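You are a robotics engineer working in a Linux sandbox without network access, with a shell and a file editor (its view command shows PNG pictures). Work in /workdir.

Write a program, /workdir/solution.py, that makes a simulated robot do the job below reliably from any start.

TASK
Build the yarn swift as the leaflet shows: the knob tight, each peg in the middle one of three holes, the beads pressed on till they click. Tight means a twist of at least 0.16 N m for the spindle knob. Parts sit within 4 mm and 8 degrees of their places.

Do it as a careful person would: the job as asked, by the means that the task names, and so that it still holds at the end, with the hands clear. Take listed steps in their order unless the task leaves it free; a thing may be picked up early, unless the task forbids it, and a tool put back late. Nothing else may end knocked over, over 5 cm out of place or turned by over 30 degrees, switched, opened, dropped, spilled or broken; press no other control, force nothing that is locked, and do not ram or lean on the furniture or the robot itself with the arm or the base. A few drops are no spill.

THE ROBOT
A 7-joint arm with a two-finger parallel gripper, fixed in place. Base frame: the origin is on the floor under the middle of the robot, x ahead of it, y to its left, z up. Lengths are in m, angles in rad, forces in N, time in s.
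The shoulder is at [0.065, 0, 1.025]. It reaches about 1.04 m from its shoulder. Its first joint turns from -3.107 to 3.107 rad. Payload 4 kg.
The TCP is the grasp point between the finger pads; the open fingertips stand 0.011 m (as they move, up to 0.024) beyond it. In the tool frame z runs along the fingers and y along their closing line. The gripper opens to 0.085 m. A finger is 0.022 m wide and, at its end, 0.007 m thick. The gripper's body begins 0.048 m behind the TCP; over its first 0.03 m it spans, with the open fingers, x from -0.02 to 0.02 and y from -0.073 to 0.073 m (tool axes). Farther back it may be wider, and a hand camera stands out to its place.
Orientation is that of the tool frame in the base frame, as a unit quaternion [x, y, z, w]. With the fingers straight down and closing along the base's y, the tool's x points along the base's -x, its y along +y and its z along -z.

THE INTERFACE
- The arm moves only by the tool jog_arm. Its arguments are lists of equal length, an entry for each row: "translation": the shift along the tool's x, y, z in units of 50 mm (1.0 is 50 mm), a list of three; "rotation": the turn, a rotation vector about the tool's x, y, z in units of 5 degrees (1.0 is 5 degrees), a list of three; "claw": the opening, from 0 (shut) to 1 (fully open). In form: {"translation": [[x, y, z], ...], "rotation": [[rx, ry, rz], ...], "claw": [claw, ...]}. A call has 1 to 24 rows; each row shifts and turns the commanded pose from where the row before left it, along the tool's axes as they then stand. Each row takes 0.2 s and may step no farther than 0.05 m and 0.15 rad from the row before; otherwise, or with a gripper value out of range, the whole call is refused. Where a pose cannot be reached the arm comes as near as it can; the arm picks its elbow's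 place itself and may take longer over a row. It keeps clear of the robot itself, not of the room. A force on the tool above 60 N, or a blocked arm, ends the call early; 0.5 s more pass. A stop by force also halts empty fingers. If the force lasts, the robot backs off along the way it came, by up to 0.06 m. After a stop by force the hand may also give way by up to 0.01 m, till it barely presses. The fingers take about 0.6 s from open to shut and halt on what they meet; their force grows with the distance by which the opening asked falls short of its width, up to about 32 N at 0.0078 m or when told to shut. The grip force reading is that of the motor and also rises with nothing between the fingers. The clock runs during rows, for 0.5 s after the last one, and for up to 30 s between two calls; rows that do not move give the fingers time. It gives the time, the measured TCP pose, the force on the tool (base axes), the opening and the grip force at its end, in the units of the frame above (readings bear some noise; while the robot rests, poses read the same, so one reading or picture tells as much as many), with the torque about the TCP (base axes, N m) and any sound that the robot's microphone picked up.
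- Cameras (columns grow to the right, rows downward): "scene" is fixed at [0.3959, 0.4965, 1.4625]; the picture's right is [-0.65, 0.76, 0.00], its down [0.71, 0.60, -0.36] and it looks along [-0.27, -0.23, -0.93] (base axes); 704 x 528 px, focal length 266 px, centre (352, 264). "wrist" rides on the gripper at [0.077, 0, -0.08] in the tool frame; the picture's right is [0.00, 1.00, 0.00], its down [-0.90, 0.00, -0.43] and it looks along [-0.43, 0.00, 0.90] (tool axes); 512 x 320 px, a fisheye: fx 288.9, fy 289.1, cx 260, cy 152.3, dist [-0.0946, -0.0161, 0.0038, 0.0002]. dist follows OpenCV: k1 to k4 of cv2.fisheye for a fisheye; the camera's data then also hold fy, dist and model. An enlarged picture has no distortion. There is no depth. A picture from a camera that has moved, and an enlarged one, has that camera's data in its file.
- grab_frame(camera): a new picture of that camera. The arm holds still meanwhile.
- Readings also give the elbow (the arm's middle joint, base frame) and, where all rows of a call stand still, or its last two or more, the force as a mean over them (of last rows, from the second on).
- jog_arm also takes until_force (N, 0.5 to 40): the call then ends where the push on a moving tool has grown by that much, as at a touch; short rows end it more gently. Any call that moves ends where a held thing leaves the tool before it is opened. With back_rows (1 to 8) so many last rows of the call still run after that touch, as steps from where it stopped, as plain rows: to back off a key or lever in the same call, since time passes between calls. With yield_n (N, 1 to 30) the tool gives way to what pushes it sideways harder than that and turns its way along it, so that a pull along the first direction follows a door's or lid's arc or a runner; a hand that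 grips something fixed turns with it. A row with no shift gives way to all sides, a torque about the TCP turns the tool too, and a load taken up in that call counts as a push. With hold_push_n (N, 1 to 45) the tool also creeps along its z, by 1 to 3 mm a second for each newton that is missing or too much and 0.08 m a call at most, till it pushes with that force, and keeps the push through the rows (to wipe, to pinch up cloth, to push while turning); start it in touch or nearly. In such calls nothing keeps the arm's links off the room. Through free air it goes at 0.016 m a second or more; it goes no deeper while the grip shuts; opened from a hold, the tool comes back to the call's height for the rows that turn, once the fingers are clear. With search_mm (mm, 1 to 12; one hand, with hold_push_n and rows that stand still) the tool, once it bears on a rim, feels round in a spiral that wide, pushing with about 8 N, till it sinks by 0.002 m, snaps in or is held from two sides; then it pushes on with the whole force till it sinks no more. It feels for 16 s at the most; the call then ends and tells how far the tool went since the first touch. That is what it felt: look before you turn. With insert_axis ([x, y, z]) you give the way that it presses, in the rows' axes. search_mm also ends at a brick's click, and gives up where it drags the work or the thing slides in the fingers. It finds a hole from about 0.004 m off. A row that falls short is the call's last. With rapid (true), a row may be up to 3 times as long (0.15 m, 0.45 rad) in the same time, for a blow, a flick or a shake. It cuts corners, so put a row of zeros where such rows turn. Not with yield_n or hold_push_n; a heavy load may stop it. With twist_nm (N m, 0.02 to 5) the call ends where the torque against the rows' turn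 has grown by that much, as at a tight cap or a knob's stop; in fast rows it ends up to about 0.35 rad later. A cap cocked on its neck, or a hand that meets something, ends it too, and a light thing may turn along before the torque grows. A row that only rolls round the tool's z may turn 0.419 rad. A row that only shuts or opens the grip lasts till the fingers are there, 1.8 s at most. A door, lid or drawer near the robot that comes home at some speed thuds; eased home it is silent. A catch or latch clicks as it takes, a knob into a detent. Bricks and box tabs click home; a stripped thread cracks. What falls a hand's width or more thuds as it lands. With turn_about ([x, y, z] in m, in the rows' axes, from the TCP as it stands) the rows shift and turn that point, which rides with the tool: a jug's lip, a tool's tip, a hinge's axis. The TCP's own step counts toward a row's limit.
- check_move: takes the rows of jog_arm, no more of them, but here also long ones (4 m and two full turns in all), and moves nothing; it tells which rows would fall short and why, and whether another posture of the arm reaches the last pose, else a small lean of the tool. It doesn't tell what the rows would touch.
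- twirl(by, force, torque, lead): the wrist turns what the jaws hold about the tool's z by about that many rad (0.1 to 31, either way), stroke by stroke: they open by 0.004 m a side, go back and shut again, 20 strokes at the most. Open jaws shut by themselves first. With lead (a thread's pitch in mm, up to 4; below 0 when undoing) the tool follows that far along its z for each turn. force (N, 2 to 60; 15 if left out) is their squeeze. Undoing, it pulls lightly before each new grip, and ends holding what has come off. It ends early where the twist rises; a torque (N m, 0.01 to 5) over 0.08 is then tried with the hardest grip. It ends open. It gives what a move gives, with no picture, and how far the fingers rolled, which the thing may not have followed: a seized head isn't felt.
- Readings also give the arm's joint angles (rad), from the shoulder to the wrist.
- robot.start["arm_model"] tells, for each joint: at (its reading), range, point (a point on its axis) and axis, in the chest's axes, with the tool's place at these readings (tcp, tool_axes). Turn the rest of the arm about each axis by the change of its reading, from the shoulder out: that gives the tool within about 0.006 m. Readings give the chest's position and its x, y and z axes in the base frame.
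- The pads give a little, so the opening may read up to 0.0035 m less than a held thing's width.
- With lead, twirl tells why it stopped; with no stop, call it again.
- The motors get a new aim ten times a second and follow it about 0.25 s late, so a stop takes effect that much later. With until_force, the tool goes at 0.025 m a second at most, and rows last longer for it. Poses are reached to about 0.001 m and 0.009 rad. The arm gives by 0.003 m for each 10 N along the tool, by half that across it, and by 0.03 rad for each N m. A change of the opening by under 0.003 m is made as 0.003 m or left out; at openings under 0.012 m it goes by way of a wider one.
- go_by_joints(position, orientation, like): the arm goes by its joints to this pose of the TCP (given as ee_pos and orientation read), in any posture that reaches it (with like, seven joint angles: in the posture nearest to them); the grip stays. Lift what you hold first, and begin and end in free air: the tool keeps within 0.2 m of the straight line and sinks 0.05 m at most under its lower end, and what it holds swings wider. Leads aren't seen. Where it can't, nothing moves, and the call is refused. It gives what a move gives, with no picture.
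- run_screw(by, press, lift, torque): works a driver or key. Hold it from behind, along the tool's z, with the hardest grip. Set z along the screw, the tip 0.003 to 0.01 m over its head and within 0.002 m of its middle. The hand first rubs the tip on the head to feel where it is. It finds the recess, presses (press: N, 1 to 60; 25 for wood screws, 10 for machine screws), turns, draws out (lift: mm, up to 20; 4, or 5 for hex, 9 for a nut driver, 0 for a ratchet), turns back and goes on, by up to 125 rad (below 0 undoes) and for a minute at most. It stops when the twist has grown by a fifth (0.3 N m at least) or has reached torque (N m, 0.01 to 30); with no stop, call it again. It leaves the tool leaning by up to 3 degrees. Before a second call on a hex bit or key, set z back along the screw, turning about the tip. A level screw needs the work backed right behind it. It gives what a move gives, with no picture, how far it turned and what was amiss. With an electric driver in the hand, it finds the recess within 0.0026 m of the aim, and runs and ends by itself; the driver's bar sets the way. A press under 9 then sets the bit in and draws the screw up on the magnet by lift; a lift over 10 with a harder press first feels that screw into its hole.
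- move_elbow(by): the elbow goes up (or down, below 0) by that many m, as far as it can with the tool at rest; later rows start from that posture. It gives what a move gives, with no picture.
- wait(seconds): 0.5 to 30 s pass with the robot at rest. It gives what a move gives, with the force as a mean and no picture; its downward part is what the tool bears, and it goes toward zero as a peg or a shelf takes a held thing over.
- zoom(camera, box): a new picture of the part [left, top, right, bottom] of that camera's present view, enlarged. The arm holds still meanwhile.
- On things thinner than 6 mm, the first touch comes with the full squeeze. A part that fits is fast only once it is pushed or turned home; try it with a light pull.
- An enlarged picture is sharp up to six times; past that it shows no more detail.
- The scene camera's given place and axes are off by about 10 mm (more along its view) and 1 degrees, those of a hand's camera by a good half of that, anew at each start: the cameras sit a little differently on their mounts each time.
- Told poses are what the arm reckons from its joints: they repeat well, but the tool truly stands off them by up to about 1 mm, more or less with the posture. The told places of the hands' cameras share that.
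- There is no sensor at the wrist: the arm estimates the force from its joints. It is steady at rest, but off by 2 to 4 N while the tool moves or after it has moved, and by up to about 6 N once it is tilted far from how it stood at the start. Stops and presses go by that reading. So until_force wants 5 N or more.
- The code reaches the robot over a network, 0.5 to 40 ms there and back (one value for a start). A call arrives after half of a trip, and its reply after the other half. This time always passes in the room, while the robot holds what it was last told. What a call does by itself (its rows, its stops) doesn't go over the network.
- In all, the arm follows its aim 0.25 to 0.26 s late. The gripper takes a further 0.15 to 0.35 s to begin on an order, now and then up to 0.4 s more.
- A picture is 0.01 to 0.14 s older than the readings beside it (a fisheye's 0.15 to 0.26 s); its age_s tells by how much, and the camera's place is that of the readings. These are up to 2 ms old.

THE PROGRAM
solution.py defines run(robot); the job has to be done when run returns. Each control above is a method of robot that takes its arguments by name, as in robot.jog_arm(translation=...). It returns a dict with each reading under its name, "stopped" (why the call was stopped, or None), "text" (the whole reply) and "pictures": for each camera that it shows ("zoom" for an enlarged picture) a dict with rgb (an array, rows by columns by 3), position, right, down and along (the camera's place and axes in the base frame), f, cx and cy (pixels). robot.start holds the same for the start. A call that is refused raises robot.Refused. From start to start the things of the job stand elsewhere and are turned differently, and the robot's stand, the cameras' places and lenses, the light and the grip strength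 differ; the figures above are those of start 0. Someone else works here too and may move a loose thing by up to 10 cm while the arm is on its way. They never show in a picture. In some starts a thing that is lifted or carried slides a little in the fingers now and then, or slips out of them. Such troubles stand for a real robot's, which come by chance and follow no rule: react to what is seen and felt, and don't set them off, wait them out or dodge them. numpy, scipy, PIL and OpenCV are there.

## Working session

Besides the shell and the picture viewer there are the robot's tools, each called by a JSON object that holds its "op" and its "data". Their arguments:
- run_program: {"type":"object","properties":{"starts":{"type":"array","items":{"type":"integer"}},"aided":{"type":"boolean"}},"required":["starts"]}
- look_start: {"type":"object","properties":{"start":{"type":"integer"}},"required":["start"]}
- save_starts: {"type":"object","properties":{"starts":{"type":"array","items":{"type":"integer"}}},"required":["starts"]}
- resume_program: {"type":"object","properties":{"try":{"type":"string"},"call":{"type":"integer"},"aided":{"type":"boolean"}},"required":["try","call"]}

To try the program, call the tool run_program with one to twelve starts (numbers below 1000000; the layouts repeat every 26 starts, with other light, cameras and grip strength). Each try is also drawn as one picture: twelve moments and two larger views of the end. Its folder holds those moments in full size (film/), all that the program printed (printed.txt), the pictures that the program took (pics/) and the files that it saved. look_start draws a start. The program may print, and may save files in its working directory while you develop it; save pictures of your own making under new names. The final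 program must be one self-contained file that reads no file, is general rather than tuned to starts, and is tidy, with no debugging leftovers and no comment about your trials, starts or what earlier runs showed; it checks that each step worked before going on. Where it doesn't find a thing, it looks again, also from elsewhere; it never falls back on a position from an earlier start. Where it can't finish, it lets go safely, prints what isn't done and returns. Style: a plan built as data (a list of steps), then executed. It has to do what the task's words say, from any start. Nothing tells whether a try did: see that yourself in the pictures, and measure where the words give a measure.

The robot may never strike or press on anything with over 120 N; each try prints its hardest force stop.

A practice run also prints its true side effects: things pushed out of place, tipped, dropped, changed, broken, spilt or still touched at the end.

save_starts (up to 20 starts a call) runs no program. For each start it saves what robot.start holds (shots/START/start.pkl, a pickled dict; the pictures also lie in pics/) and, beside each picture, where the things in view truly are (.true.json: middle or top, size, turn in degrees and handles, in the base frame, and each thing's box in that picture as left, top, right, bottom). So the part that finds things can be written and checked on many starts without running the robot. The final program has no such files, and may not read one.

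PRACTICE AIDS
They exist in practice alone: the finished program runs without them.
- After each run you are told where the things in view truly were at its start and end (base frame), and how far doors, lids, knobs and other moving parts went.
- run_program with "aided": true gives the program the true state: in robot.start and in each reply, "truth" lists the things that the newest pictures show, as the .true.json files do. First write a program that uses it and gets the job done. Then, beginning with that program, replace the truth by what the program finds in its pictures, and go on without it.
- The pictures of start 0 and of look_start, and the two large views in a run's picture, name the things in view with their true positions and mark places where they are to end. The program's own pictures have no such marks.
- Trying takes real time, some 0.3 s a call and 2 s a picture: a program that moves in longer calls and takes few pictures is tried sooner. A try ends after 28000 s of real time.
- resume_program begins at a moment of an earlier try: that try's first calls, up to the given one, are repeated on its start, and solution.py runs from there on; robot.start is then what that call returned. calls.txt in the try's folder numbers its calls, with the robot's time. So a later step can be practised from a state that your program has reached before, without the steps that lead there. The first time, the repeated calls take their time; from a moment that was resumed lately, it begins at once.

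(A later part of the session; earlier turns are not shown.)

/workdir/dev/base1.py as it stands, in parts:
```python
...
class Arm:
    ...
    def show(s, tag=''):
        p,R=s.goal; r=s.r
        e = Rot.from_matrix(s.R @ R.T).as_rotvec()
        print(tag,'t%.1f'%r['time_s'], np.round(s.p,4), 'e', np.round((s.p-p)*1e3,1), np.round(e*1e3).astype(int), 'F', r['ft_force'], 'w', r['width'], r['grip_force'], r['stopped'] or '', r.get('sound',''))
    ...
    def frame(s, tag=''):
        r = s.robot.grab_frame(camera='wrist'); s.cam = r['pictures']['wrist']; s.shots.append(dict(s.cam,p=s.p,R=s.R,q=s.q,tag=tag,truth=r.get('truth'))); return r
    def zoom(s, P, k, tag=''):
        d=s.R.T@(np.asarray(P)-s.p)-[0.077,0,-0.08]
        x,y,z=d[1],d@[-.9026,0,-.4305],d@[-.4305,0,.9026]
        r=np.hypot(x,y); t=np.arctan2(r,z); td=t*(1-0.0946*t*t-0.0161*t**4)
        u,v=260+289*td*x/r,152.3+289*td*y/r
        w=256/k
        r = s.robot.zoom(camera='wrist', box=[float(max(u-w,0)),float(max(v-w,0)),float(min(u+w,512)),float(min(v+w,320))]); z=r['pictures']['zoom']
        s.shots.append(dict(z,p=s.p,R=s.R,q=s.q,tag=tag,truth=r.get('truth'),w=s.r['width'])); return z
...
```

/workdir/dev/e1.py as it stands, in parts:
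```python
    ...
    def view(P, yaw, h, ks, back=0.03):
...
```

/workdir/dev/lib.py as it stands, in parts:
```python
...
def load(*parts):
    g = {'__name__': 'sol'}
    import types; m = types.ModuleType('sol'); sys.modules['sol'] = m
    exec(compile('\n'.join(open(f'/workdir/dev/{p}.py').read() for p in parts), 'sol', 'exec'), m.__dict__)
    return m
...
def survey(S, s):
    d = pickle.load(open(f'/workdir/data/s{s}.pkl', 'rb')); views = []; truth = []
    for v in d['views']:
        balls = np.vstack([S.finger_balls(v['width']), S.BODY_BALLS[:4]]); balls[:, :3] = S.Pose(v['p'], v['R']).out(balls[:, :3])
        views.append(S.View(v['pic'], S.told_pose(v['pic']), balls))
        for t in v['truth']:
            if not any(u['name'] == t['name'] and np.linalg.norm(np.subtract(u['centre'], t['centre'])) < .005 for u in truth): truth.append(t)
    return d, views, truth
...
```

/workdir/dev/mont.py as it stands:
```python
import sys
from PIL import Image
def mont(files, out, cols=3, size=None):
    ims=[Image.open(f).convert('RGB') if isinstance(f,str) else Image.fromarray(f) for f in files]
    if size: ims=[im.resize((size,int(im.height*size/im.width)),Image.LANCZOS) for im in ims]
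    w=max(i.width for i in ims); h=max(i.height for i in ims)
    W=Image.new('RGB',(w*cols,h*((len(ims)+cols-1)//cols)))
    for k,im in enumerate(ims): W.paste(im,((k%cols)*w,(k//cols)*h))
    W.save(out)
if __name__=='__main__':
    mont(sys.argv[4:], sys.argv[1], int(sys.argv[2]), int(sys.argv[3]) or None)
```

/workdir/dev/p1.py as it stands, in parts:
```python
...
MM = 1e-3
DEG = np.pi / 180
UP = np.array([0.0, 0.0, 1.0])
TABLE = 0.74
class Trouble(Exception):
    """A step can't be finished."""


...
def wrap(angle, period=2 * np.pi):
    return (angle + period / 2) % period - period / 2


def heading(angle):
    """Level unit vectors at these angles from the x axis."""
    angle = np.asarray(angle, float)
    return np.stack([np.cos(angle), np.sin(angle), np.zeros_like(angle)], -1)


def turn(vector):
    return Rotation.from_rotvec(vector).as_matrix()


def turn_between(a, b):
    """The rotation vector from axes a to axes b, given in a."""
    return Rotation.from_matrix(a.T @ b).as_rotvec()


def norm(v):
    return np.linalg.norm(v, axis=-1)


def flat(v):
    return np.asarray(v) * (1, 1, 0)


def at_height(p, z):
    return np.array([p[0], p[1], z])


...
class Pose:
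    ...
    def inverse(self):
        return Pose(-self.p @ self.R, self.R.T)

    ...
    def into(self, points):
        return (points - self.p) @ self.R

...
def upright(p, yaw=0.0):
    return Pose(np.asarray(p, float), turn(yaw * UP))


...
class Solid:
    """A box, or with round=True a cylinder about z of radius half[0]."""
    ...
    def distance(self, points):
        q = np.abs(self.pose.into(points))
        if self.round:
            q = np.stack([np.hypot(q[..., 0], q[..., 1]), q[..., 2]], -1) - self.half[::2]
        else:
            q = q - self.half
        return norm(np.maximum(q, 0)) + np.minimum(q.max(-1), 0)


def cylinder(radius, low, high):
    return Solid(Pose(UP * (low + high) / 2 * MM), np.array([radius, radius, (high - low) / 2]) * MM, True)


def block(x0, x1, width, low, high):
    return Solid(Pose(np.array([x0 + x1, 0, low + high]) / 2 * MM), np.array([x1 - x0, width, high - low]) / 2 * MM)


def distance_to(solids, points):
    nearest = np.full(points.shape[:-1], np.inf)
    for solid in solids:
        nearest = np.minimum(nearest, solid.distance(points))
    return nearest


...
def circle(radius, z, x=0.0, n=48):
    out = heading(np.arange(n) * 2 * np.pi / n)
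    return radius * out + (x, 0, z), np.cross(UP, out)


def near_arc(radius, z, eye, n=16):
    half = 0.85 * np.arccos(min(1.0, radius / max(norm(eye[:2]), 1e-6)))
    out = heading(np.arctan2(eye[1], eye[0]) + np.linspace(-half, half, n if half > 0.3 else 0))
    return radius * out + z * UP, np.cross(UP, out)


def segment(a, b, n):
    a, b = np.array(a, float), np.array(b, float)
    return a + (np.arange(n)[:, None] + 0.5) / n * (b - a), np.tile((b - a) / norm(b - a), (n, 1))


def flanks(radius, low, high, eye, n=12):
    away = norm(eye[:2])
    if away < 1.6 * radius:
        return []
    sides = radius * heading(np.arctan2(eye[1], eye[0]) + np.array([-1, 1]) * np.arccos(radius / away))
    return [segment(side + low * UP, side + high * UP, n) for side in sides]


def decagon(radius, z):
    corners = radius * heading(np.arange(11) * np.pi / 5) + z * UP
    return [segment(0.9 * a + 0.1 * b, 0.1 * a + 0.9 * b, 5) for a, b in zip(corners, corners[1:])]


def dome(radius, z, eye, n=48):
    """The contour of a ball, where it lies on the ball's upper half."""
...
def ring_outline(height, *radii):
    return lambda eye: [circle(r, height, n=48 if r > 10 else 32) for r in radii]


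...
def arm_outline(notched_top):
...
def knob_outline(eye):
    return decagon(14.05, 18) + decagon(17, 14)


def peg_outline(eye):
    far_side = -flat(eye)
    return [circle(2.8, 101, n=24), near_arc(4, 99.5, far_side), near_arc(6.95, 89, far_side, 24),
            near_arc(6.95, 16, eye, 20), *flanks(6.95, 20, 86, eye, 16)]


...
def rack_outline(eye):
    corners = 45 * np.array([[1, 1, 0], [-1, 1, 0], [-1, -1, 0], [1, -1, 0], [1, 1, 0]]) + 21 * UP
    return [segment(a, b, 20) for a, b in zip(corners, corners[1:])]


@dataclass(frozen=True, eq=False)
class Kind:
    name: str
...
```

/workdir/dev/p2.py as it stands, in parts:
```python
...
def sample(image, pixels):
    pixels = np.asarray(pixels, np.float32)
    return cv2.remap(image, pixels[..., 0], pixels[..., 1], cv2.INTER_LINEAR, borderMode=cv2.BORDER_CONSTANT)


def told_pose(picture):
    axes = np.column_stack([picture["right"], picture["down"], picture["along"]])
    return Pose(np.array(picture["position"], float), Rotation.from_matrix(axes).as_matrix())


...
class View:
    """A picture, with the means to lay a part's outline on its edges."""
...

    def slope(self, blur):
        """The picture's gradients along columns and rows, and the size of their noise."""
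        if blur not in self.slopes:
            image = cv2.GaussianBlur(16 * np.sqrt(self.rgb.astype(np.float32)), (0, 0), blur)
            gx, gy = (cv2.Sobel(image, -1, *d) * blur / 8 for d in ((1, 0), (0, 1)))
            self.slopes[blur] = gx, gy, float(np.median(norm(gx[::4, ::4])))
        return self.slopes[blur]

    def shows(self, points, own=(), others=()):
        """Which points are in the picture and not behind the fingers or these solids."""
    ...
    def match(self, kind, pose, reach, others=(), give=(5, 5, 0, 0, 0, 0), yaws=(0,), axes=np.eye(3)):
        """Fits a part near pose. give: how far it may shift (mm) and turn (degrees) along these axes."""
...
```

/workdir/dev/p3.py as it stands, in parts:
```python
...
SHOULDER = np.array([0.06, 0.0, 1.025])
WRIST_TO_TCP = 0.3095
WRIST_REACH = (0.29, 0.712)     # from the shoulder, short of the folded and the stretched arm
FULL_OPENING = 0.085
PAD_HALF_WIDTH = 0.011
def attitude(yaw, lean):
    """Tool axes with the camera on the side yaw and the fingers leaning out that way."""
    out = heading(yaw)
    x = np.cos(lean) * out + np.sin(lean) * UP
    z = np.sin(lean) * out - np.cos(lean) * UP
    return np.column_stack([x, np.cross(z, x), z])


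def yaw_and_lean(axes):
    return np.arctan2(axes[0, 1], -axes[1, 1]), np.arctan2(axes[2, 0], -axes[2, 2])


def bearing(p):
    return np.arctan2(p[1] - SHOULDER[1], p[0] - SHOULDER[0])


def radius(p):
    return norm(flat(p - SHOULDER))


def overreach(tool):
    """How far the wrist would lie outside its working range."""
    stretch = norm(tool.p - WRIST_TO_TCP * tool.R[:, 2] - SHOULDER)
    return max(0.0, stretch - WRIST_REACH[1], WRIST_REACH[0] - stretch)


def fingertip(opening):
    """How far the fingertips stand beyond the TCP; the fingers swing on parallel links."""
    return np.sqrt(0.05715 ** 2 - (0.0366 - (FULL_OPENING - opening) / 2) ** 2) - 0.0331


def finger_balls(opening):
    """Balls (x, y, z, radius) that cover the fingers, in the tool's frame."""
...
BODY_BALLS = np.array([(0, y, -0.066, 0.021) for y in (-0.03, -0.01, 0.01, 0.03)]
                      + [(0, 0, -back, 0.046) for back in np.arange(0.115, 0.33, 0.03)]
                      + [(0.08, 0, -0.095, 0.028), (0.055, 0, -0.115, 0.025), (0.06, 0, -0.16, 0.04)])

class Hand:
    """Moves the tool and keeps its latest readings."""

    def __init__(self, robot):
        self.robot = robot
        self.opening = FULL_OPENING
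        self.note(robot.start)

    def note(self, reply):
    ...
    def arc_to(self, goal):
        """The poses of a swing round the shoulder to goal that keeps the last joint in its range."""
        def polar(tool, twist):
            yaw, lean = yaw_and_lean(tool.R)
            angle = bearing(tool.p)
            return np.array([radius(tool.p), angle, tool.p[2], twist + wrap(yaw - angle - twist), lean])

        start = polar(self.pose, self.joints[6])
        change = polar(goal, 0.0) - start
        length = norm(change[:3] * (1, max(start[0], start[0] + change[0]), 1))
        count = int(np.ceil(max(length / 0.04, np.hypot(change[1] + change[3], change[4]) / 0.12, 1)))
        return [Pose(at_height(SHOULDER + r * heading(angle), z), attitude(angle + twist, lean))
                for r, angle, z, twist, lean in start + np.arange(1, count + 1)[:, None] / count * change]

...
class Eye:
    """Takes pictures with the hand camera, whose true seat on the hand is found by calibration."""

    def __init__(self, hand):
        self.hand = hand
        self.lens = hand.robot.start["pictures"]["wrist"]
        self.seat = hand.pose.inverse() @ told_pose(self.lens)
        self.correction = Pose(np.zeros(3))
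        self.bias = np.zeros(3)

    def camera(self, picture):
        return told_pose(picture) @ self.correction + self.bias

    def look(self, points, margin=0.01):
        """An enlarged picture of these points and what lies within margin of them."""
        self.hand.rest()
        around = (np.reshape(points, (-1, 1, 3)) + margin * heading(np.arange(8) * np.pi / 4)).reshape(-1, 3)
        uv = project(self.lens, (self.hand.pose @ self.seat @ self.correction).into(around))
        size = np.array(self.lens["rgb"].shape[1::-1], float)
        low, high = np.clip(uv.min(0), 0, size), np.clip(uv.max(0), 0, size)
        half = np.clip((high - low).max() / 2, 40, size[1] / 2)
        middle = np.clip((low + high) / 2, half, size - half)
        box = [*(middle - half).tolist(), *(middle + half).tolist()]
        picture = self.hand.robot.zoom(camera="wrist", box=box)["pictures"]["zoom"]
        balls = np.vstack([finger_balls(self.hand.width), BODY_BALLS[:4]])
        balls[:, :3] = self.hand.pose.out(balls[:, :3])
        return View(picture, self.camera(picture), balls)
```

```bash
cd /workdir/dev && python3 - <<'EOF'
s = open('p1.py').read()
s = s.replace('''        return norm(np.maximum(q, 0)) + np.minimum(q.max(-1), 0)

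''', '''        return norm(np.maximum(q, 0)) + np.minimum(q.max(-1), 0)

    def surface(self):
        """Points along its edges, about a centimetre apart."""
        x, y, z = self.half
        if self.round:
            rim = x * heading(np.arange(20) * np.pi / 10)
            points = [rim + up * UP for up in np.linspace(-z, z, int(z / 0.006) + 2)]
        else:
            points = [[(along, a, b) for a in (-y, y) for b in (-z, z)]
                      for along in np.linspace(-x, x, int(x / 0.006) + 2)]
        return self.pose.out(np.vstack(points))

''')
s = s.replace('''def decagon(radius, z):
    corners = radius * heading(np.arange(11) * np.pi / 5) + z * UP
    return [segment(0.9 * a + 0.1 * b, 0.1 * a + 0.9 * b, 5) for a, b in zip(corners, corners[1:])]


''', '')
s = s.replace('''    return decagon(14.05, 18) + decagon(17, 14)
''', '''    """The knob is too dark to show its facets: only the edges that bound it count."""
    edges = []
    for side in range(10):
        out = heading((side + 0.5) * np.pi / 5)
        facets = [-UP, out, 0.8 * out + 0.6 * UP, UP]
        for (r, z), below, above in zip([(17, 0), (17, 14), (14.05, 18)], facets, facets[1:]):
            a, b = r * heading(np.array([side, side + 1]) * np.pi / 5) + z * UP
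            if (below @ (eye - a)) * (above @ (eye - a)) < 0:
                edges.append(segment(0.9 * a + 0.1 * b, 0.1 * a + 0.9 * b, 7))
    return edges
''')
s = s.replace('''    return [circle(2.8, 101, n=24), near_arc(4, 99.5, far_side), near_arc(6.95, 89, far_side, 24),
            near_arc(6.95, 16, eye, 20), *flanks(6.95, 20, 86, eye, 16)]''', '''    return [circle(2.72, 101, n=24), near_arc(3.97, 99.4, far_side), near_arc(7, 89.7, far_side, 24),
            near_arc(7, 16.5, eye, 20), *flanks(7, 20, 86, eye, 16), *flanks(3.97, 93, 99, eye, 4)]''')
s = s.replace("corners = 45 * np", "corners = 50 * np")
i = s.index('@dataclass(frozen=True, eq=False)\nclass Kind')
s = s[:i] + '''# Colours are judged as (red, green, blue), scaled so that the table's brightness is 1.

def red(c):
    return c[0] > 1.5 * c[1]


def teal(c):
    return c[1] > 1.2 * c[0]


def plain(c):
    return not red(c) and not teal(c)


def light(c):
    return plain(c) and c[1] ** 2 > 1.22 * c[2]


def dark(c):
    return plain(c) and not light(c)


@dataclass(frozen=True, eq=False)
class Kind:
    name: str
    outline: Callable
    solids: tuple
    size: tuple             # length, breadth and height (mm)
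    colour: Callable
    count: int = 1
    period: float = 0.0     # the turn after which it looks the same; 0 if it is round
    width: float = 0.0      # between the fingers (mm)
    grip: tuple = (0, 1.5)  # x and z (mm) of the fingers' lowest corner
    leans: tuple = (25, 35, 15, 50)     # of the fingers from the part's axis (degrees), the best first


def ring(name, colour, height, *radii, **more):
    across = 2 * radii[0]
    return Kind(name, ring_outline(height, *radii), (cylinder(radii[0], 0, height),), (across, across, height),
                colour, width=across, **more)


BASE = Kind("base", base_outline, (cylinder(75, 0, 5.5), cylinder(66, 0, 15.5), cylinder(20.8, 0, 40.6),
                                   cylinder(4.7, 0, 94), cylinder(2, 0, 108)),
            (150, 150, 108), light, width=41.6, grip=(0, 19), leans=(30, 40))
BEARING = ring("ball bearing", plain, 11, 20, 16.3, 9, 5.1)
WASHER = ring("thrust washer", light, 9, 25, 5.1)
COLLAR = ring("brass collar", plain, 12, 17.9, 5.1)
DISC = ring("yarn rest disc", teal, 10, 23.9, 7.5, count=4, leans=(30, 40, 50))
PALE_ARM = Kind("pale arm", arm_outline(True),
                (block(-200, -15.4, 30, 0, 22), block(15.4, 200, 30, 0, 22), block(-16, 16, 30, 0, 11)),
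                (400, 30, 22), light, period=np.pi, width=30, leans=(10, 20, 30))
DARK_ARM = Kind("dark arm", arm_outline(False), (block(-200, 200, 30, 0, 22),),
                (400, 30, 22), dark, period=np.pi, width=30, grip=(-30, 1.5), leans=(10, 20, 30))
KNOB = Kind("spindle knob", knob_outline, (cylinder(15.8, 0, 14), cylinder(13, 0, 18)),
            (34, 34, 18), dark, period=np.pi / 5, width=32.5, leans=(0,))
PEG = Kind("yarn peg", peg_outline, (cylinder(5, 0, 16), cylinder(6.9, 16, 89), cylinder(3, 89, 101)),
           (14, 14, 101), plain, count=4, width=14, grip=(0, 57), leans=(20, 27, 12, 35))
BEAD = Kind("peg bead", bead_outline, (cylinder(10.9, 0, 10), cylinder(6, 0, 18)),
            (22, 22, 20), red, count=4, width=22)
RACK = Kind("peg rack", rack_outline, (block(-50, 50, 100, 0, 21),), (100, 100, 21), light, period=np.pi / 2)
KINDS = (BASE, RACK, PALE_ARM, DARK_ARM, BEARING, WASHER, COLLAR, KNOB, DISC, BEAD, PEG)
RACK_HOLES = np.array([(x, y, 5) for x in (-25, 25) for y in (-25, 25)]) * MM


@dataclass(eq=False)
class Thing:
    kind: Kind
    pose: Pose
    fitted: bool = False

    def solids(self):
        return [replace(s, pose=self.pose @ s.pose) for s in self.kind.solids]

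    def surface(self):
        return np.vstack([s.surface() for s in self.solids()])

    @property
    def top(self):
        return self.pose.out(self.kind.size[2] * MM * UP)


'''
open('p1.py','w').write(s)
EOF
cat > p4.py <<'EOF'
# ---------------------------------------------------------------- the table

CELL = 0.002
GRID = np.stack(np.meshgrid(np.arange(-0.95, 1.1, CELL), np.arange(-1.0, 1.0, CELL), [TABLE + 0.006]), -1)[:, :, 0]


def grown(mask, by):
    size = 2 * int(round(by / CELL)) + 1
    return cv2.dilate(mask.astype(np.uint8), cv2.getStructuringElement(cv2.MORPH_ELLIPSE, (size, size))) > 0


def shrunk(mask, by):
    return ~grown(~mask, by)


def patches(mask, least):
    """The connected parts of a mask that cover at least this area."""
    count, labels, stats, _ = cv2.connectedComponentsWithStats(mask.astype(np.uint8), connectivity=4)
    return [labels == k for k in range(1, count) if stats[k, cv2.CC_STAT_AREA] * CELL ** 2 >= least]


@dataclass(frozen=True)
class Blob:
    pose: Pose          # its middle, with x along its length
    length: float
    breadth: float
    colour: np.ndarray


class Map:
    """A picture laid out on the plane of the table."""

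    def __init__(self, view, reach=0.42):
        self.view = view
        column, row = np.round((view.camera.p - GRID[0, 0])[:2] / CELL).astype(int)
        cells = int(reach / CELL)
        self.window = np.s_[max(row - cells, 0):row + cells, max(column - cells, 0):column + cells]
        self.points = GRID[self.window]
        pixels = view.pixels(self.points)
        rgb = cv2.blur(sample(view.rgb, pixels).astype(np.float32), (2, 2)) + 4
        self.seen = (sample(view.unhidden(), pixels) > 0) & (view.camera.into(self.points)[..., 2] > 0)
        blueness = np.log(rgb[..., 2] / rgb[..., :2].max(-1))
        bluish = self.seen & (blueness > 0.04)
        if not bluish.any():
            raise Trouble("the table isn't in view")
        self.bare = self.seen & (blueness > 0.3 * np.median(blueness[bluish]))
        self.colours = rgb / np.median(rgb[bluish].mean(-1))

    def cover(self, solids):
        """The cells that these solids hide."""
        eye = self.view.camera.p
        mask = np.zeros(self.seen.shape, np.uint8)
        for solid in solids:
            rays = solid.surface() - eye
            cast = eye + rays * (self.points[0, 0, 2] - eye[2]) / np.minimum(rays[:, 2:], -0.02)
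            cells = np.round((cast - self.points[0, 0])[:, :2] / CELL).astype(np.int32)
            cv2.fillConvexPoly(mask, cv2.convexHull(cells), 1)
        return mask > 0

    def blobs(self, solids):
        """What lies on the table besides these solids."""
        known = grown(self.cover(solids), 0.004)
        strange = grown(shrunk(self.seen & ~self.bare & ~known, CELL), CELL)
        for patch in patches(strange, 1.2e-4):
            rim = grown(patch, 0.006) & ~grown(patch, CELL) & self.seen & ~known
            if patch.sum() * CELL ** 2 < 0.035 and rim.any() and self.bare[rim].mean() > 0.6:
                middle, sides, angle = cv2.minAreaRect(self.points[patch][:, :2].astype(np.float32))
                yaw = angle * DEG + (sides[1] > sides[0]) * np.pi / 2
                yield Blob(upright(at_height(middle, TABLE), yaw), max(sides) + CELL, min(sides) + CELL,
                           np.median(self.colours[patch], 0))

    def paper_edge(self):
        """Points where a large bright sheet borders on the bare table."""
        bright = self.seen & ~self.bare & (self.colours[..., 1] > 1.15)
        sheets = [grown(patch, 0.004) & self.bare for patch in patches(grown(bright, CELL), 0.022)]
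        return self.points[np.any([np.zeros_like(bright), *sheets], 0)]


def leaflet_solids(edge):
    """The leaning leaflet, from points on its border, most of which lie along its foot."""
    if len(edge) < 100:
        return []

    def best_line(yaw):
        depth = edge @ heading(yaw)
        counts, bounds = np.histogram(depth, np.arange(depth.min(), depth.max() + 0.016, 0.008))
        return counts.max(), yaw, bounds[counts.argmax()] + 0.004

    _, yaw, depth = max(best_line(yaw) for yaw in bearing(edge.mean(0)) + np.arange(-50, 50, 0.5) * DEG)
    foot = upright(at_height(depth * heading(yaw), TABLE), yaw)
    along = foot.into(edge)
    ends = np.percentile(along[np.abs(along[:, 0]) < 0.006, 1], [1, 99])
    board = Pose(np.array([0, ends.mean(), 0]), turn([0, -60 * DEG, 0])) @ Pose(np.array([0.15, 0, -0.06]))
    return [Solid(foot @ board, np.array([0.16, max(np.ptp(ends) / 2, 0.44 - np.ptp(ends) / 2) + 0.01, 0.06]))]


def guesses(kind, blob):
    """The poses in which a part of this kind could make this blob, or a blob of which this is a part."""
    length, breadth, height = np.array(kind.size) * MM
    along = blob.pose.R[:, 0]
    if not kind.colour(blob.colour):
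        return []
    if kind is PEG:
        if not (0.06 < blob.length < 0.125 and blob.breadth < 0.024):
            return []
        return [lying(kind, blob.pose.p + way * (blob.length / 2 - height), way) for way in (along, -along)]
    if length > 2 * breadth:
        if not (0.15 < blob.length < 1.1 * length and 0.8 < blob.breadth / breadth < 1.9):
            return []
        return [blob.pose + way * (blob.length - length) / 2 for way in (along, -along)]
    if not (0.75 < blob.length / length < 1.2 + 0.8 * height / length and blob.breadth > 0.4 * breadth):
        return []
    turns = np.arange(0, kind.period, 12 * DEG) if kind.period else [0]
    return [upright(blob.pose.p, blob.pose.yaw + by) for by in turns]


def lying(kind, foot, way):
    """The pose of a round part on its side, with its x axis down and its top toward way."""
    return Pose(at_height(foot, TABLE + kind.size[1] / 2 * MM), np.column_stack([-UP, np.cross(way, -UP), way]))


class Scene:
    """What is known to stand on the table."""

    def __init__(self):
        self.things = []
        self.held = None
        self.leaflet = []
        self.paper_edge = np.zeros((0, 3))
        self.table = np.zeros(GRID.shape[:2], bool)

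    def of(self, kind):
        return [thing for thing in self.things if thing.kind is kind]

    def missing(self):
        return [kind for kind in KINDS if len(self.of(kind)) < kind.count]

    def solids(self, *but):
        return self.leaflet + [s for thing in self.things if thing not in (self.held, *but) for s in thing.solids()]

    def chart(self, view):
        """Notes where the table and the leaflet are."""
        chart = Map(view)
        self.table[chart.window] |= chart.bare
        self.paper_edge = np.vstack([self.paper_edge, chart.paper_edge()])
        self.leaflet = leaflet_solids(self.paper_edge)

    def notice(self, view):
        """Forgets the loose things that are gone from their places and finds those that are missing."""
        chart = Map(view)
        for thing in [t for t in self.things if not t.fitted and t is not self.held]:
            place = shrunk(chart.cover(thing.solids()), 0.004)
            open_to_view = place & chart.seen & ~grown(chart.cover(self.solids(thing)), 0.004)
            if open_to_view.sum() > max(12, 0.3 * place.sum()) and chart.bare[open_to_view].mean() > 0.45:
                self.things.remove(thing)
        for blob in chart.blobs(self.solids()):
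            if norm(flat(blob.pose.p - view.camera.p)) < 0.9 * (view.camera.p[2] - TABLE):
                self.identify(view, blob)
        for rack in self.of(RACK):
            for hole in rack.pose.out(RACK_HOLES):
                if PEG in self.missing() and all(norm(flat(peg.pose.p - hole)) > 0.015 for peg in self.of(PEG)):
                    self.add(PEG, view.match(PEG, Pose(hole), 0.004, self.solids()), 0.45)

    def identify(self, view, blob):
        others = self.solids()
        matches = [(kind, view.match(kind, pose, 0.014, others, give=(5, 5, 0, 0, 0, 5 * (kind.period > 0 or kind is PEG))))
                   for kind in self.missing() for pose in guesses(kind, blob)]
        if matches:
            self.add(*max(matches, key=lambda m: m[1].quality), 0.55)

    def add(self, kind, match, least):
        if match.quality >= least and match.count >= 25:
            self.things.append(Thing(kind, match.pose))


EOF
python3 - <<'EOF'
s = open('/workdir/dev/p2.py').read()
s = s.replace('''    def slope(self, blur):''', '''    def unhidden(self):
        """A mask of the pixels that show the room and not the fingers or the lens's dark corners."""
        mask = cv2.erode((self.rgb.max(-1) > 0).astype(np.uint8), np.ones((5, 5), np.uint8))
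        centres = self.fingers[:, :3]
        sizes = 1.25 * self.picture["f"] * self.fingers[:, 3] / norm(centres - self.camera.p) + 3
        for centre, size in zip(np.round(self.pixels(centres)).astype(int).tolist(), sizes):
            cv2.circle(mask, centre, int(size), 0, -1)
        return mask

    def slope(self, blur):''')
open('/workdir/dev/p2.py','w').write(s)
EOF
cat > t10.py <<'EOF'
from lib import *
import time
S = load('p1','p2','p3','p4'); from sol import *
ims=[]
for s in map(int, sys.argv[1:]):
    d, views, truth = survey(S, s); sc = Scene(); t0=time.time()
    for v in views: sc.chart(v)
    for v in views: sc.notice(v)
    err = {}
    for t in truth:
        ks = [x for x in sc.things if x.kind.name in t['name']]
        err[t['name']] = max(err.get(t['name'], 0), min([norm(flat(x.pose.p - t['centre'])) for x in ks] + [9]) / MM)
    print(s, '%.1fs' % (time.time()-t0), 'missing', [k.name for k in sc.missing()], 'err', np.round(list(err.values())).astype(int), 'leaflet', sc.leaflet and (sc.leaflet[0].half[1].round(3), round(sc.leaflet[0].pose.yaw/DEG)))
    im = np.zeros((*sc.table.shape,3),np.uint8); im[sc.table]=(70,100,160)
    px = lambda P: np.round((P - GRID[0,0])[:, :2]/CELL).astype(np.int32)
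    for u in px(sc.paper_edge): im[u[1],u[0]] = 255
    for so in sc.solids():
        P = so.surface(); P = P[P[:,2] > TABLE-.012]; cv2.polylines(im, [cv2.convexHull(px(P))], True, (255,200,0), 1)
    ims.append(im[380:, 330:][::-1])
mont(ims, '../tmp/m.png', 4, 450)
EOF
python3 t10.py 0 1 2 3 4 5 6 7 8 9 10 11 12
```

```text
0 2.0s missing [] err [4 2 3 4 3 2 6 5 2 4] leaflet (np.float64(0.238), 61)
1 2.2s missing ['thrust washer', 'yarn peg'] err [   2    1 9000    1    4    3   54    3    1    5] leaflet (np.float64(0.239), 52)
2 2.6s missing ['peg rack', 'yarn peg'] err [  14   12    8    4   13   11 9000   19    5    7] leaflet (np.float64(0.242), 48)
3 2.5s missing [] err [ 6  9  7  6  6  7 15  7  7  6] leaflet (np.float64(0.24), 34)
4 2.3s missing ['peg rack', 'yarn peg'] err [  13    8   13   10   13   11 9000    8    3    1] leaflet (np.float64(0.244), 43)
5 2.4s missing ['yarn rest disc', 'yarn peg'] err [ 11   9  11   9   8   9  43 156   9  10] leaflet (np.float64(0.242), 43)
6 2.6s missing [] err [  7   4   3   8   8   4   8  11 210   4] leaflet (np.float64(0.24), 41)
7 2.4s missing ['ball bearing'] err [   3 9000    8   89    4    2    3    6    5    4] leaflet (np.float64(0.242), 35)
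8 2.6s missing [] err [3 5 5 4 5 3 5 9 4 7] leaflet (np.float64(0.235), 46)
9 2.4s missing [] err [  3 283   3 210   3   2   3   5  78   4] leaflet (np.float64(0.236), 55)
10 2.3s missing [] err [7 4 5 7 6 4 5 7 4 8] leaflet (np.float64(0.239), 58)
11 2.4s missing [] err [7 8 7 8 8 8 7 9 8 8] leaflet (np.float64(0.237), 44)
12 3.0s missing ['ball bearing', 'thrust washer'] err [   6 9000 9000    4   10    9    3    9    9    6] leaflet (np.float64(0.242), 34)
```

View /workdir/tmp/m.png

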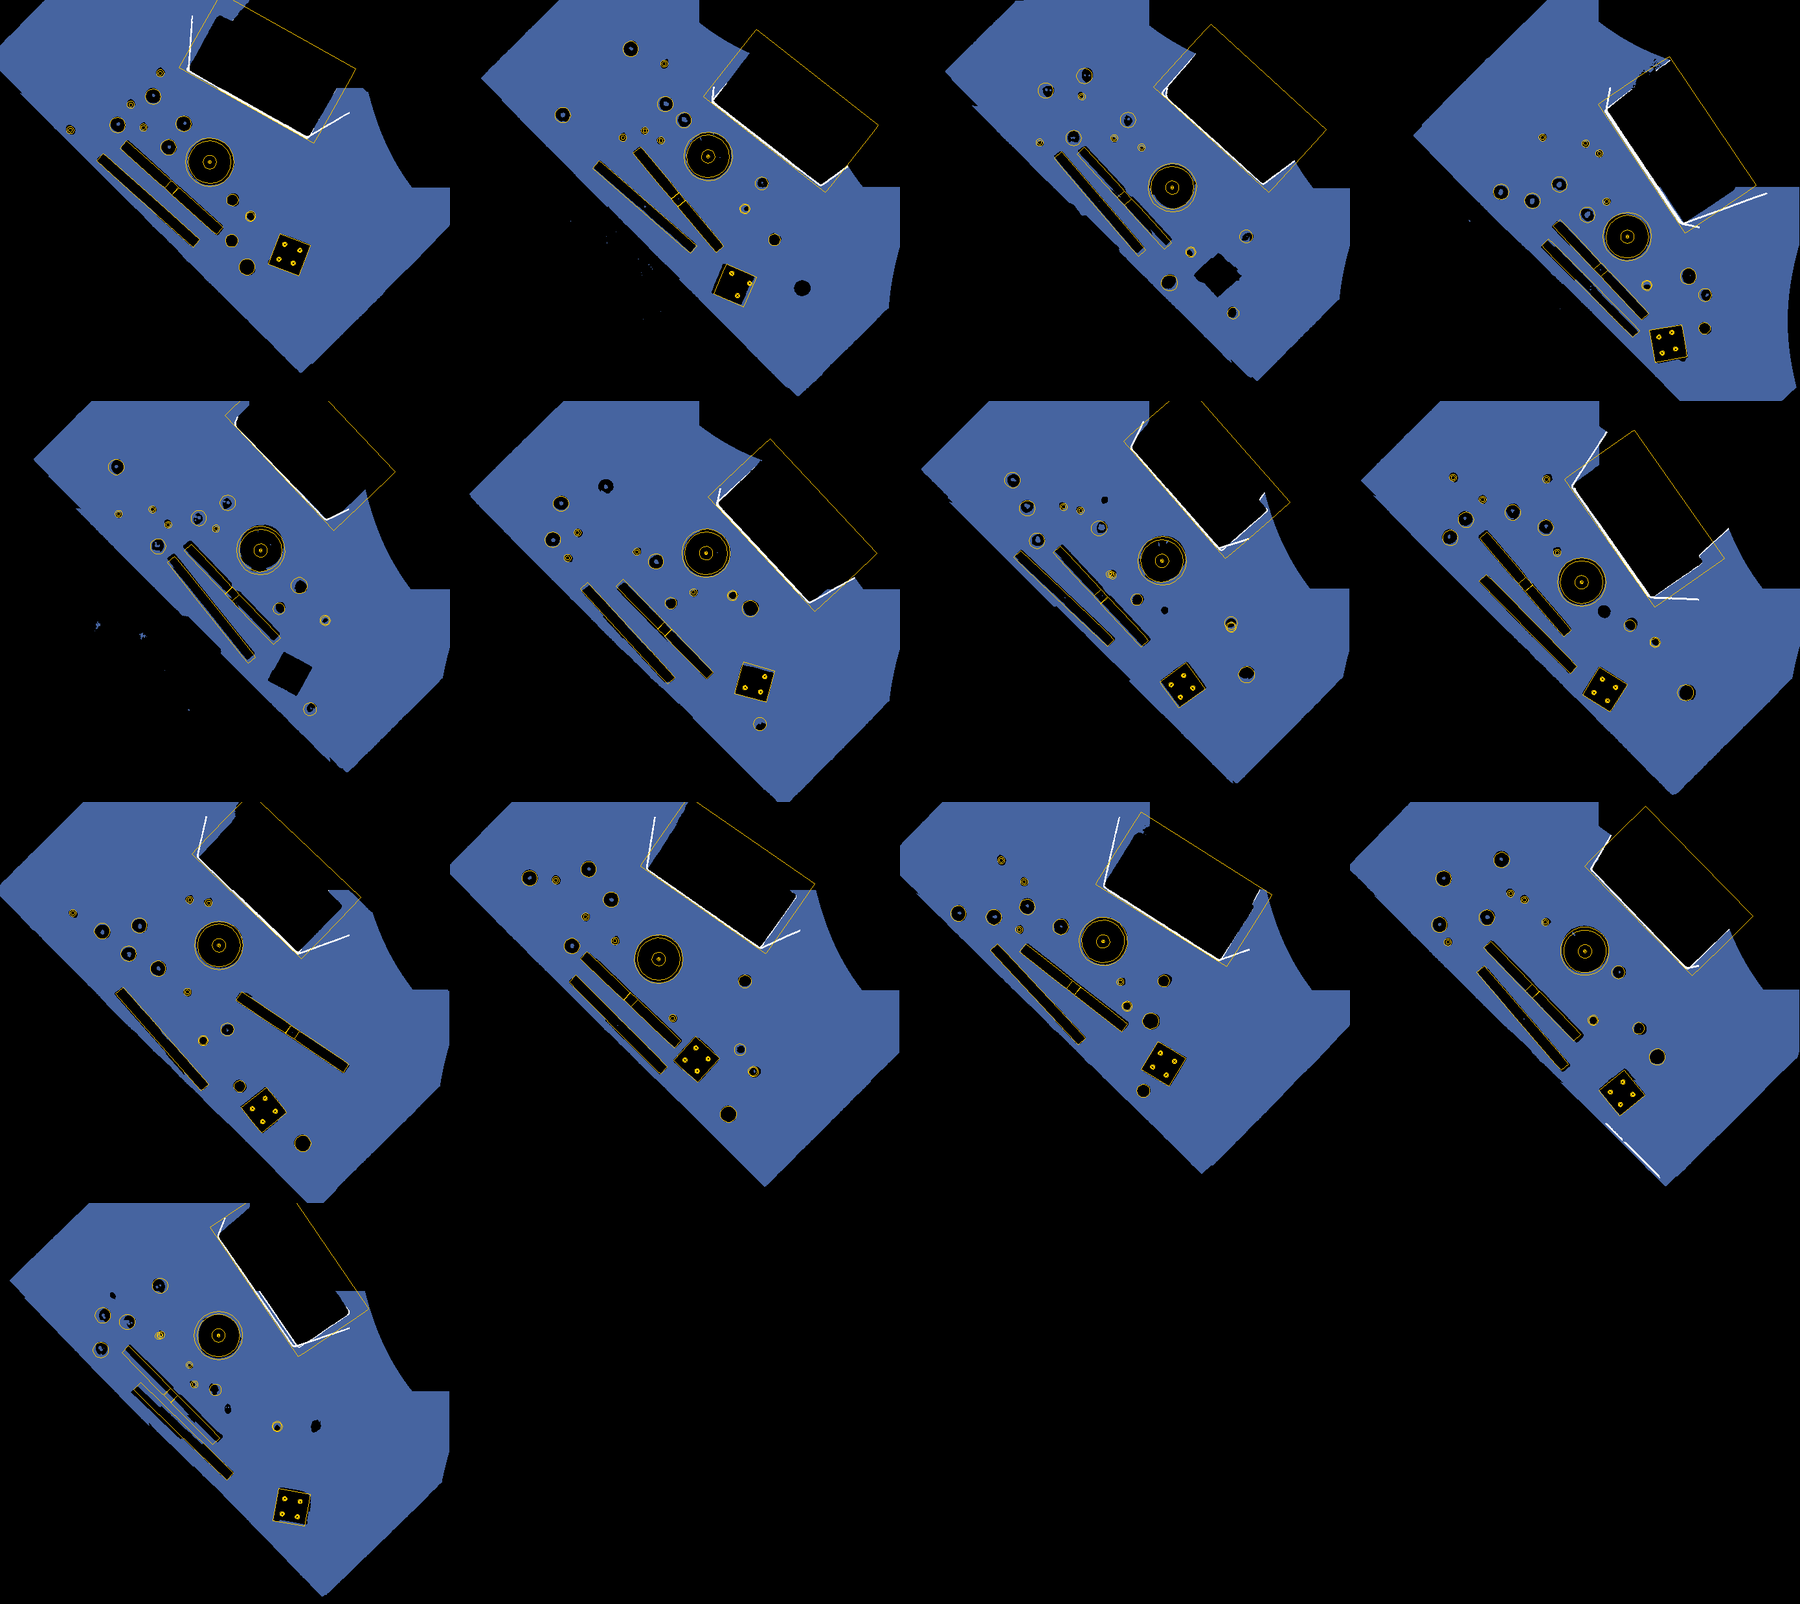

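```bash
cd /workdir/dev && python3 - <<'EOF'
s = open('p1.py').read()
s = s.replace('grip=(0, 19), leans=(30, 40))', 'grip=(0, 19), leans=(40, 50))')
s = s.replace('''    """A step can't be finished."""
''', '''    """An attempt at a step went wrong."""


class Lost(Trouble):
    """A part is nowhere to be found; trying again won't help."""
''')
open('p1.py','w').write(s)

s = open('p3.py').read()
i = s.index('class Hand:')
s = s[:i] + '''def hand_balls(opening):
    return np.vstack([finger_balls(opening), BODY_BALLS])


def room(solids, tools, balls):
    """The least distance between these solids and these balls, for each pose of the tool."""
    centres = np.array([tool.out(balls[:, :3]) for tool in tools])
    return np.minimum((distance_to(solids, centres) - balls[:, 3]).min(1), 1.0)


def straight(start, goal, step=0.03):
    shift, rotation = goal.p - start.p, turn_between(start.R, goal.R)
    count = int(np.ceil(max(norm(shift) / step, norm(rotation) / 0.12, 1)))
    return [Pose(start.p + k * shift, start.R @ turn(k * rotation)) for k in np.arange(1, count + 1) / count]


def swing(start, goal, last_joint):
    """The poses of a swing round the shoulder that keeps the last joint in its range."""
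    def polar(tool, twist):
        yaw, lean = yaw_and_lean(tool.R)
        angle = bearing(tool.p)
        return np.array([radius(tool.p), angle, tool.p[2], twist + wrap(yaw - angle - twist), lean])

    begin = polar(start, last_joint)
    change = polar(goal, 0.0) - begin
    length = norm(change[:3] * (1, max(begin[0], begin[0] + change[0]), 1))
    count = int(np.ceil(max(length / 0.03, np.hypot(change[1] + change[3], change[4]) / 0.11, 1)))
    return [Pose(at_height(SHOULDER + r * heading(angle), z), attitude(angle + twist, lean))
            for r, angle, z, twist, lean in begin + np.arange(1, count + 1)[:, None] / count * change]


def within_reach(tool, farthest=1.0):
    """The pose, drawn toward the shoulder till the arm reaches it."""
    inward = -heading(bearing(tool.p))
    tool = tool + max(0.0, radius(tool.p) - farthest) * inward
    while stretch(tool) > WRIST_REACH[1] and radius(tool.p) > 0.35:
        tool = tool + 0.005 * inward
    return tool


class Hand:
    """Moves the tool and keeps its latest readings."""

    def __init__(self, robot):
        self.robot = robot
        self.opening = FULL_OPENING
        self.holding = 0.0      # the width of what the fingers hold
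        self.heard = ""
        self.note(robot.start)

    def note(self, reply):
        self.reply = reply
        self.pose = Pose(np.array(reply["ee_pos"], float), Rotation.from_quat(reply["orientation"]).as_matrix())
        self.last_joint = reply["joint angles"][6]
        self.force = np.array(reply["ft_force"], float)
        self.width = reply["width"]
        self.heard += str(reply.get("heard", ""))
        if self.width < self.holding - 0.007:
            self.holding = 0.0
            raise Trouble("the part slipped out of the fingers")
        return not reply.get("stopped")

    def follow(self, path, still=0, **guard):
        """Runs through these poses, a row each. False if the move was stopped."""
        steps = [a.inverse() @ b for a, b in zip([self.pose, *path], path)]
        steps += [Pose(np.zeros(3))] * still
        for first in range(0, len(steps), 24):
            rows = steps[first:first + 24]
            if not self.note(self.robot.jog_arm(
                    translation=[(s.p / 0.05).tolist() for s in rows],
                    rotation=[(turn_between(np.eye(3), s.R) / (5 * DEG)).tolist() for s in rows],
                    claw=[float(self.opening / FULL_OPENING)] * len(rows), **guard)):
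                return False
        return True

    def line(self, goal, step=0.03, **options):
        return self.follow(straight(self.pose, goal, step), **options)

    def shift(self, by, step=0.03, **options):
        return self.line(self.pose + by, step, **options)

    def settle(self, goal, point=np.zeros(3), within=0.45 * MM):
        """Brings a point that rides with the tool to where goal puts it, as nearly as the joints allow."""
        for attempt in range(7):
            miss = goal.out(point) - self.pose.out(point)
            askew = norm(turn_between(self.pose.R, goal.R))
            if norm(flat(miss)) < within + attempt * 0.05 * MM and abs(miss[2]) < 1.5 * MM and askew < 0.013:
                return
            target = goal if askew > 0.01 else self.pose + miss * (0.7 if norm(miss) < 1.5 * MM else 1)
            if not self.line(target, 0.01, still=2):
                break
        if norm(goal.out(point) - self.pose.out(point)) > 3 * MM:
            raise Trouble("the hand doesn't get to its place")

    def set_opening(self, opening):
        self.opening = float(np.clip(opening, 0, FULL_OPENING))
        self.holding = 0.0
        self.follow([], still=1)

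    def rest(self, seconds=0.5):
        self.note(self.robot.wait(seconds=seconds))


class Eye:
    """Takes pictures with the hand camera, whose true mount on the hand is found by calibration."""

    def __init__(self, hand):
        self.hand = hand
        self.lens = hand.robot.start["pictures"]["wrist"]
        told = hand.pose.inverse() @ told_pose(self.lens)
        self.axes = Pose(np.zeros(3), told.R)
        self.mount = self.axes.inverse() @ told

    def camera(self, tool):
        return tool @ self.axes @ self.mount

    def tool_for(self, target, yaw, lean, distance, aside=(0, 0)):
        """The tool's pose that has target at this distance before the camera, off its axis by aside."""
        tool = Pose(np.zeros(3), attitude(yaw, lean))
        return tool + (target - self.camera(tool).out([*aside, distance]))

    def view(self, picture, tool, camera):
        balls = np.vstack([finger_balls(self.hand.width), BODY_BALLS[:4]])
        balls[:, :3] = tool.out(balls[:, :3])
        return View(picture, camera, balls)

    def foresee(self, tool):
        """A view from this pose, good for asking what it would show."""
        return self.view(self.lens, tool, self.camera(tool))

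    def taken(self, picture):
        return self.view(picture, self.hand.pose, Pose(self.hand.pose.p, told_pose(picture).R) @ self.mount)

    def wide(self):
        self.hand.rest()
        return self.taken(self.hand.robot.grab_frame(camera="wrist")["pictures"]["wrist"])

    def look(self, points, margin=0.01):
        """An enlarged picture of these points and what lies within margin of them."""
        self.hand.rest()
        around = (np.reshape(points, (-1, 1, 3)) + margin * heading(np.arange(8) * np.pi / 4)).reshape(-1, 3)
        uv = self.foresee(self.hand.pose).pixels(around)
        size = np.array(self.lens["rgb"].shape[1::-1], float)
        low, high = np.clip(uv.min(0), 0, size), np.clip(uv.max(0), 0, size)
        half = np.clip((high - low).max() / 2, 40, size[1] / 2)
        middle = np.clip((low + high) / 2, half, size - half)
        box = [*(middle - half).tolist(), *(middle + half).tolist()]
        return self.taken(self.hand.robot.zoom(camera="wrist", box=box)["pictures"]["zoom"])

    def calibrate(self, sightings):
        """Fits the mount to (camera, point) pairs: one point of known height, as each view placed it."""
        frames = [camera @ self.mount.inverse() for camera, _ in sightings]
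        seen = np.array([camera.into(point) for camera, point in sightings])
        rough = np.median([point for _, point in sightings], 0)

        def mount(x):
            return self.mount @ Pose(x[:3] * MM, turn(x[3:6] * MM))

        def misses(x):
            point = at_height(rough[:2] + x[6:] * MM, TABLE + DISC.size[2] * MM)
            rays = np.array([(frame @ mount(x)).into(point) for frame in frames])
            return (rays - seen * rays[:, 2:] / seen[:, 2:])[:, :2] / MM

        x = least_squares(lambda x: np.append(misses(x), x[:6] / 50), np.zeros(8), loss="soft_l1", f_scale=0.3).x
        if np.percentile(norm(misses(x)), 75) > 0.8:
            raise Trouble("the views of the calibration don't agree")
        self.mount = mount(x)


'''
s = s.replace('''def overreach(tool):
    """How far the wrist would lie outside its working range."""
    stretch = norm(tool.p - WRIST_TO_TCP * tool.R[:, 2] - SHOULDER)
    return max(0.0, stretch - WRIST_REACH[1], WRIST_REACH[0] - stretch)
''', '''def stretch(tool):
    return norm(tool.p - WRIST_TO_TCP * tool.R[:, 2] - SHOULDER)


def overreach(tool):
    """How far the wrist would lie outside its working range."""
    return max(0.0, stretch(tool) - WRIST_REACH[1], WRIST_REACH[0] - stretch(tool))


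def twist(tool):
    """About how far the last joint would stand from the middle of its range."""
    return abs(wrap(yaw_and_lean(tool.R)[0] - bearing(tool.p)))
''')
s = s.replace('''    def polar(tool, twist):
        yaw, lean = yaw_and_lean(tool.R)
        angle = bearing(tool.p)
        return np.array([radius(tool.p), angle, tool.p[2], twist + wrap(yaw - angle - twist), lean])''','''    def polar(tool, near):
        yaw, lean = yaw_and_lean(tool.R)
        angle = bearing(tool.p)
        return np.array([radius(tool.p), angle, tool.p[2], near + wrap(yaw - angle - near), lean])''')
s = s.replace('''attitude(angle + twist, lean))
            for r, angle, z, twist, lean in''', '''attitude(angle + roll, lean))
            for r, angle, z, roll, lean in''')
open('p3.py','w').write(s)

s = open('p4.py').read()
i = s.index('class Scene:')
s = s[:i] + '''def sight(view, kind, pose, reach, others=()):
    """Fits a part that rests in this pose but for a level shift and a turn about the vertical."""
    turns = kind.period > 0 or pose.tilt > 0.5
    match = view.match(kind, pose, reach, others, give=(5, 5, 3, 0, 0, 8 * turns))
    ray = match.pose.out(kind.size[2] * MM * UP) - view.camera.p
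    return replace(match, pose=match.pose + ray * (pose.p[2] - match.pose.p[2]) / ray[2])


class Scene:
    """What is known to stand on the table."""

    def __init__(self, eye):
        self.eye = eye
        self.things = []
        self.held = None
        self.leaflet = []
        self.paper_edge = np.zeros((0, 3))
        self.table = np.zeros(GRID.shape[:2], bool)

    def of(self, kind):
        return [thing for thing in self.things if thing.kind is kind]

    def loose(self, *kinds):
        return [t for t in self.things if t.kind in (kinds or KINDS) and not t.fitted and t is not self.held]

    def missing(self):
        return [kind for kind in KINDS if len(self.of(kind)) < kind.count]

    def forget(self, thing):
        self.things = [other for other in self.things if other is not thing]

    def solids(self, *but):
        return self.leaflet + [s for thing in self.things if thing not in (self.held, *but) for s in thing.solids()]

    def notice(self, charting=False):
        """Looks round: forgets the loose things that are gone from their places and finds the new ones."""
        chart = Map(self.eye.wide())
        if charting:
            self.table[chart.window] |= chart.bare
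            self.paper_edge = np.vstack([self.paper_edge, chart.paper_edge()])
            self.leaflet = leaflet_solids(self.paper_edge)
        for thing in self.loose():
            place = shrunk(chart.cover(thing.solids()), 0.004)
            open_to_view = place & chart.seen & ~grown(chart.cover(self.solids(thing)), 0.004)
            if open_to_view.sum() > max(12, 0.3 * place.sum()) and chart.bare[open_to_view].mean() > 0.45:
                self.forget(thing)
        for blob in chart.blobs(self.solids()):
            if chart.beneath(blob.pose.p):
                self.identify(blob)
        for rack in self.of(RACK):
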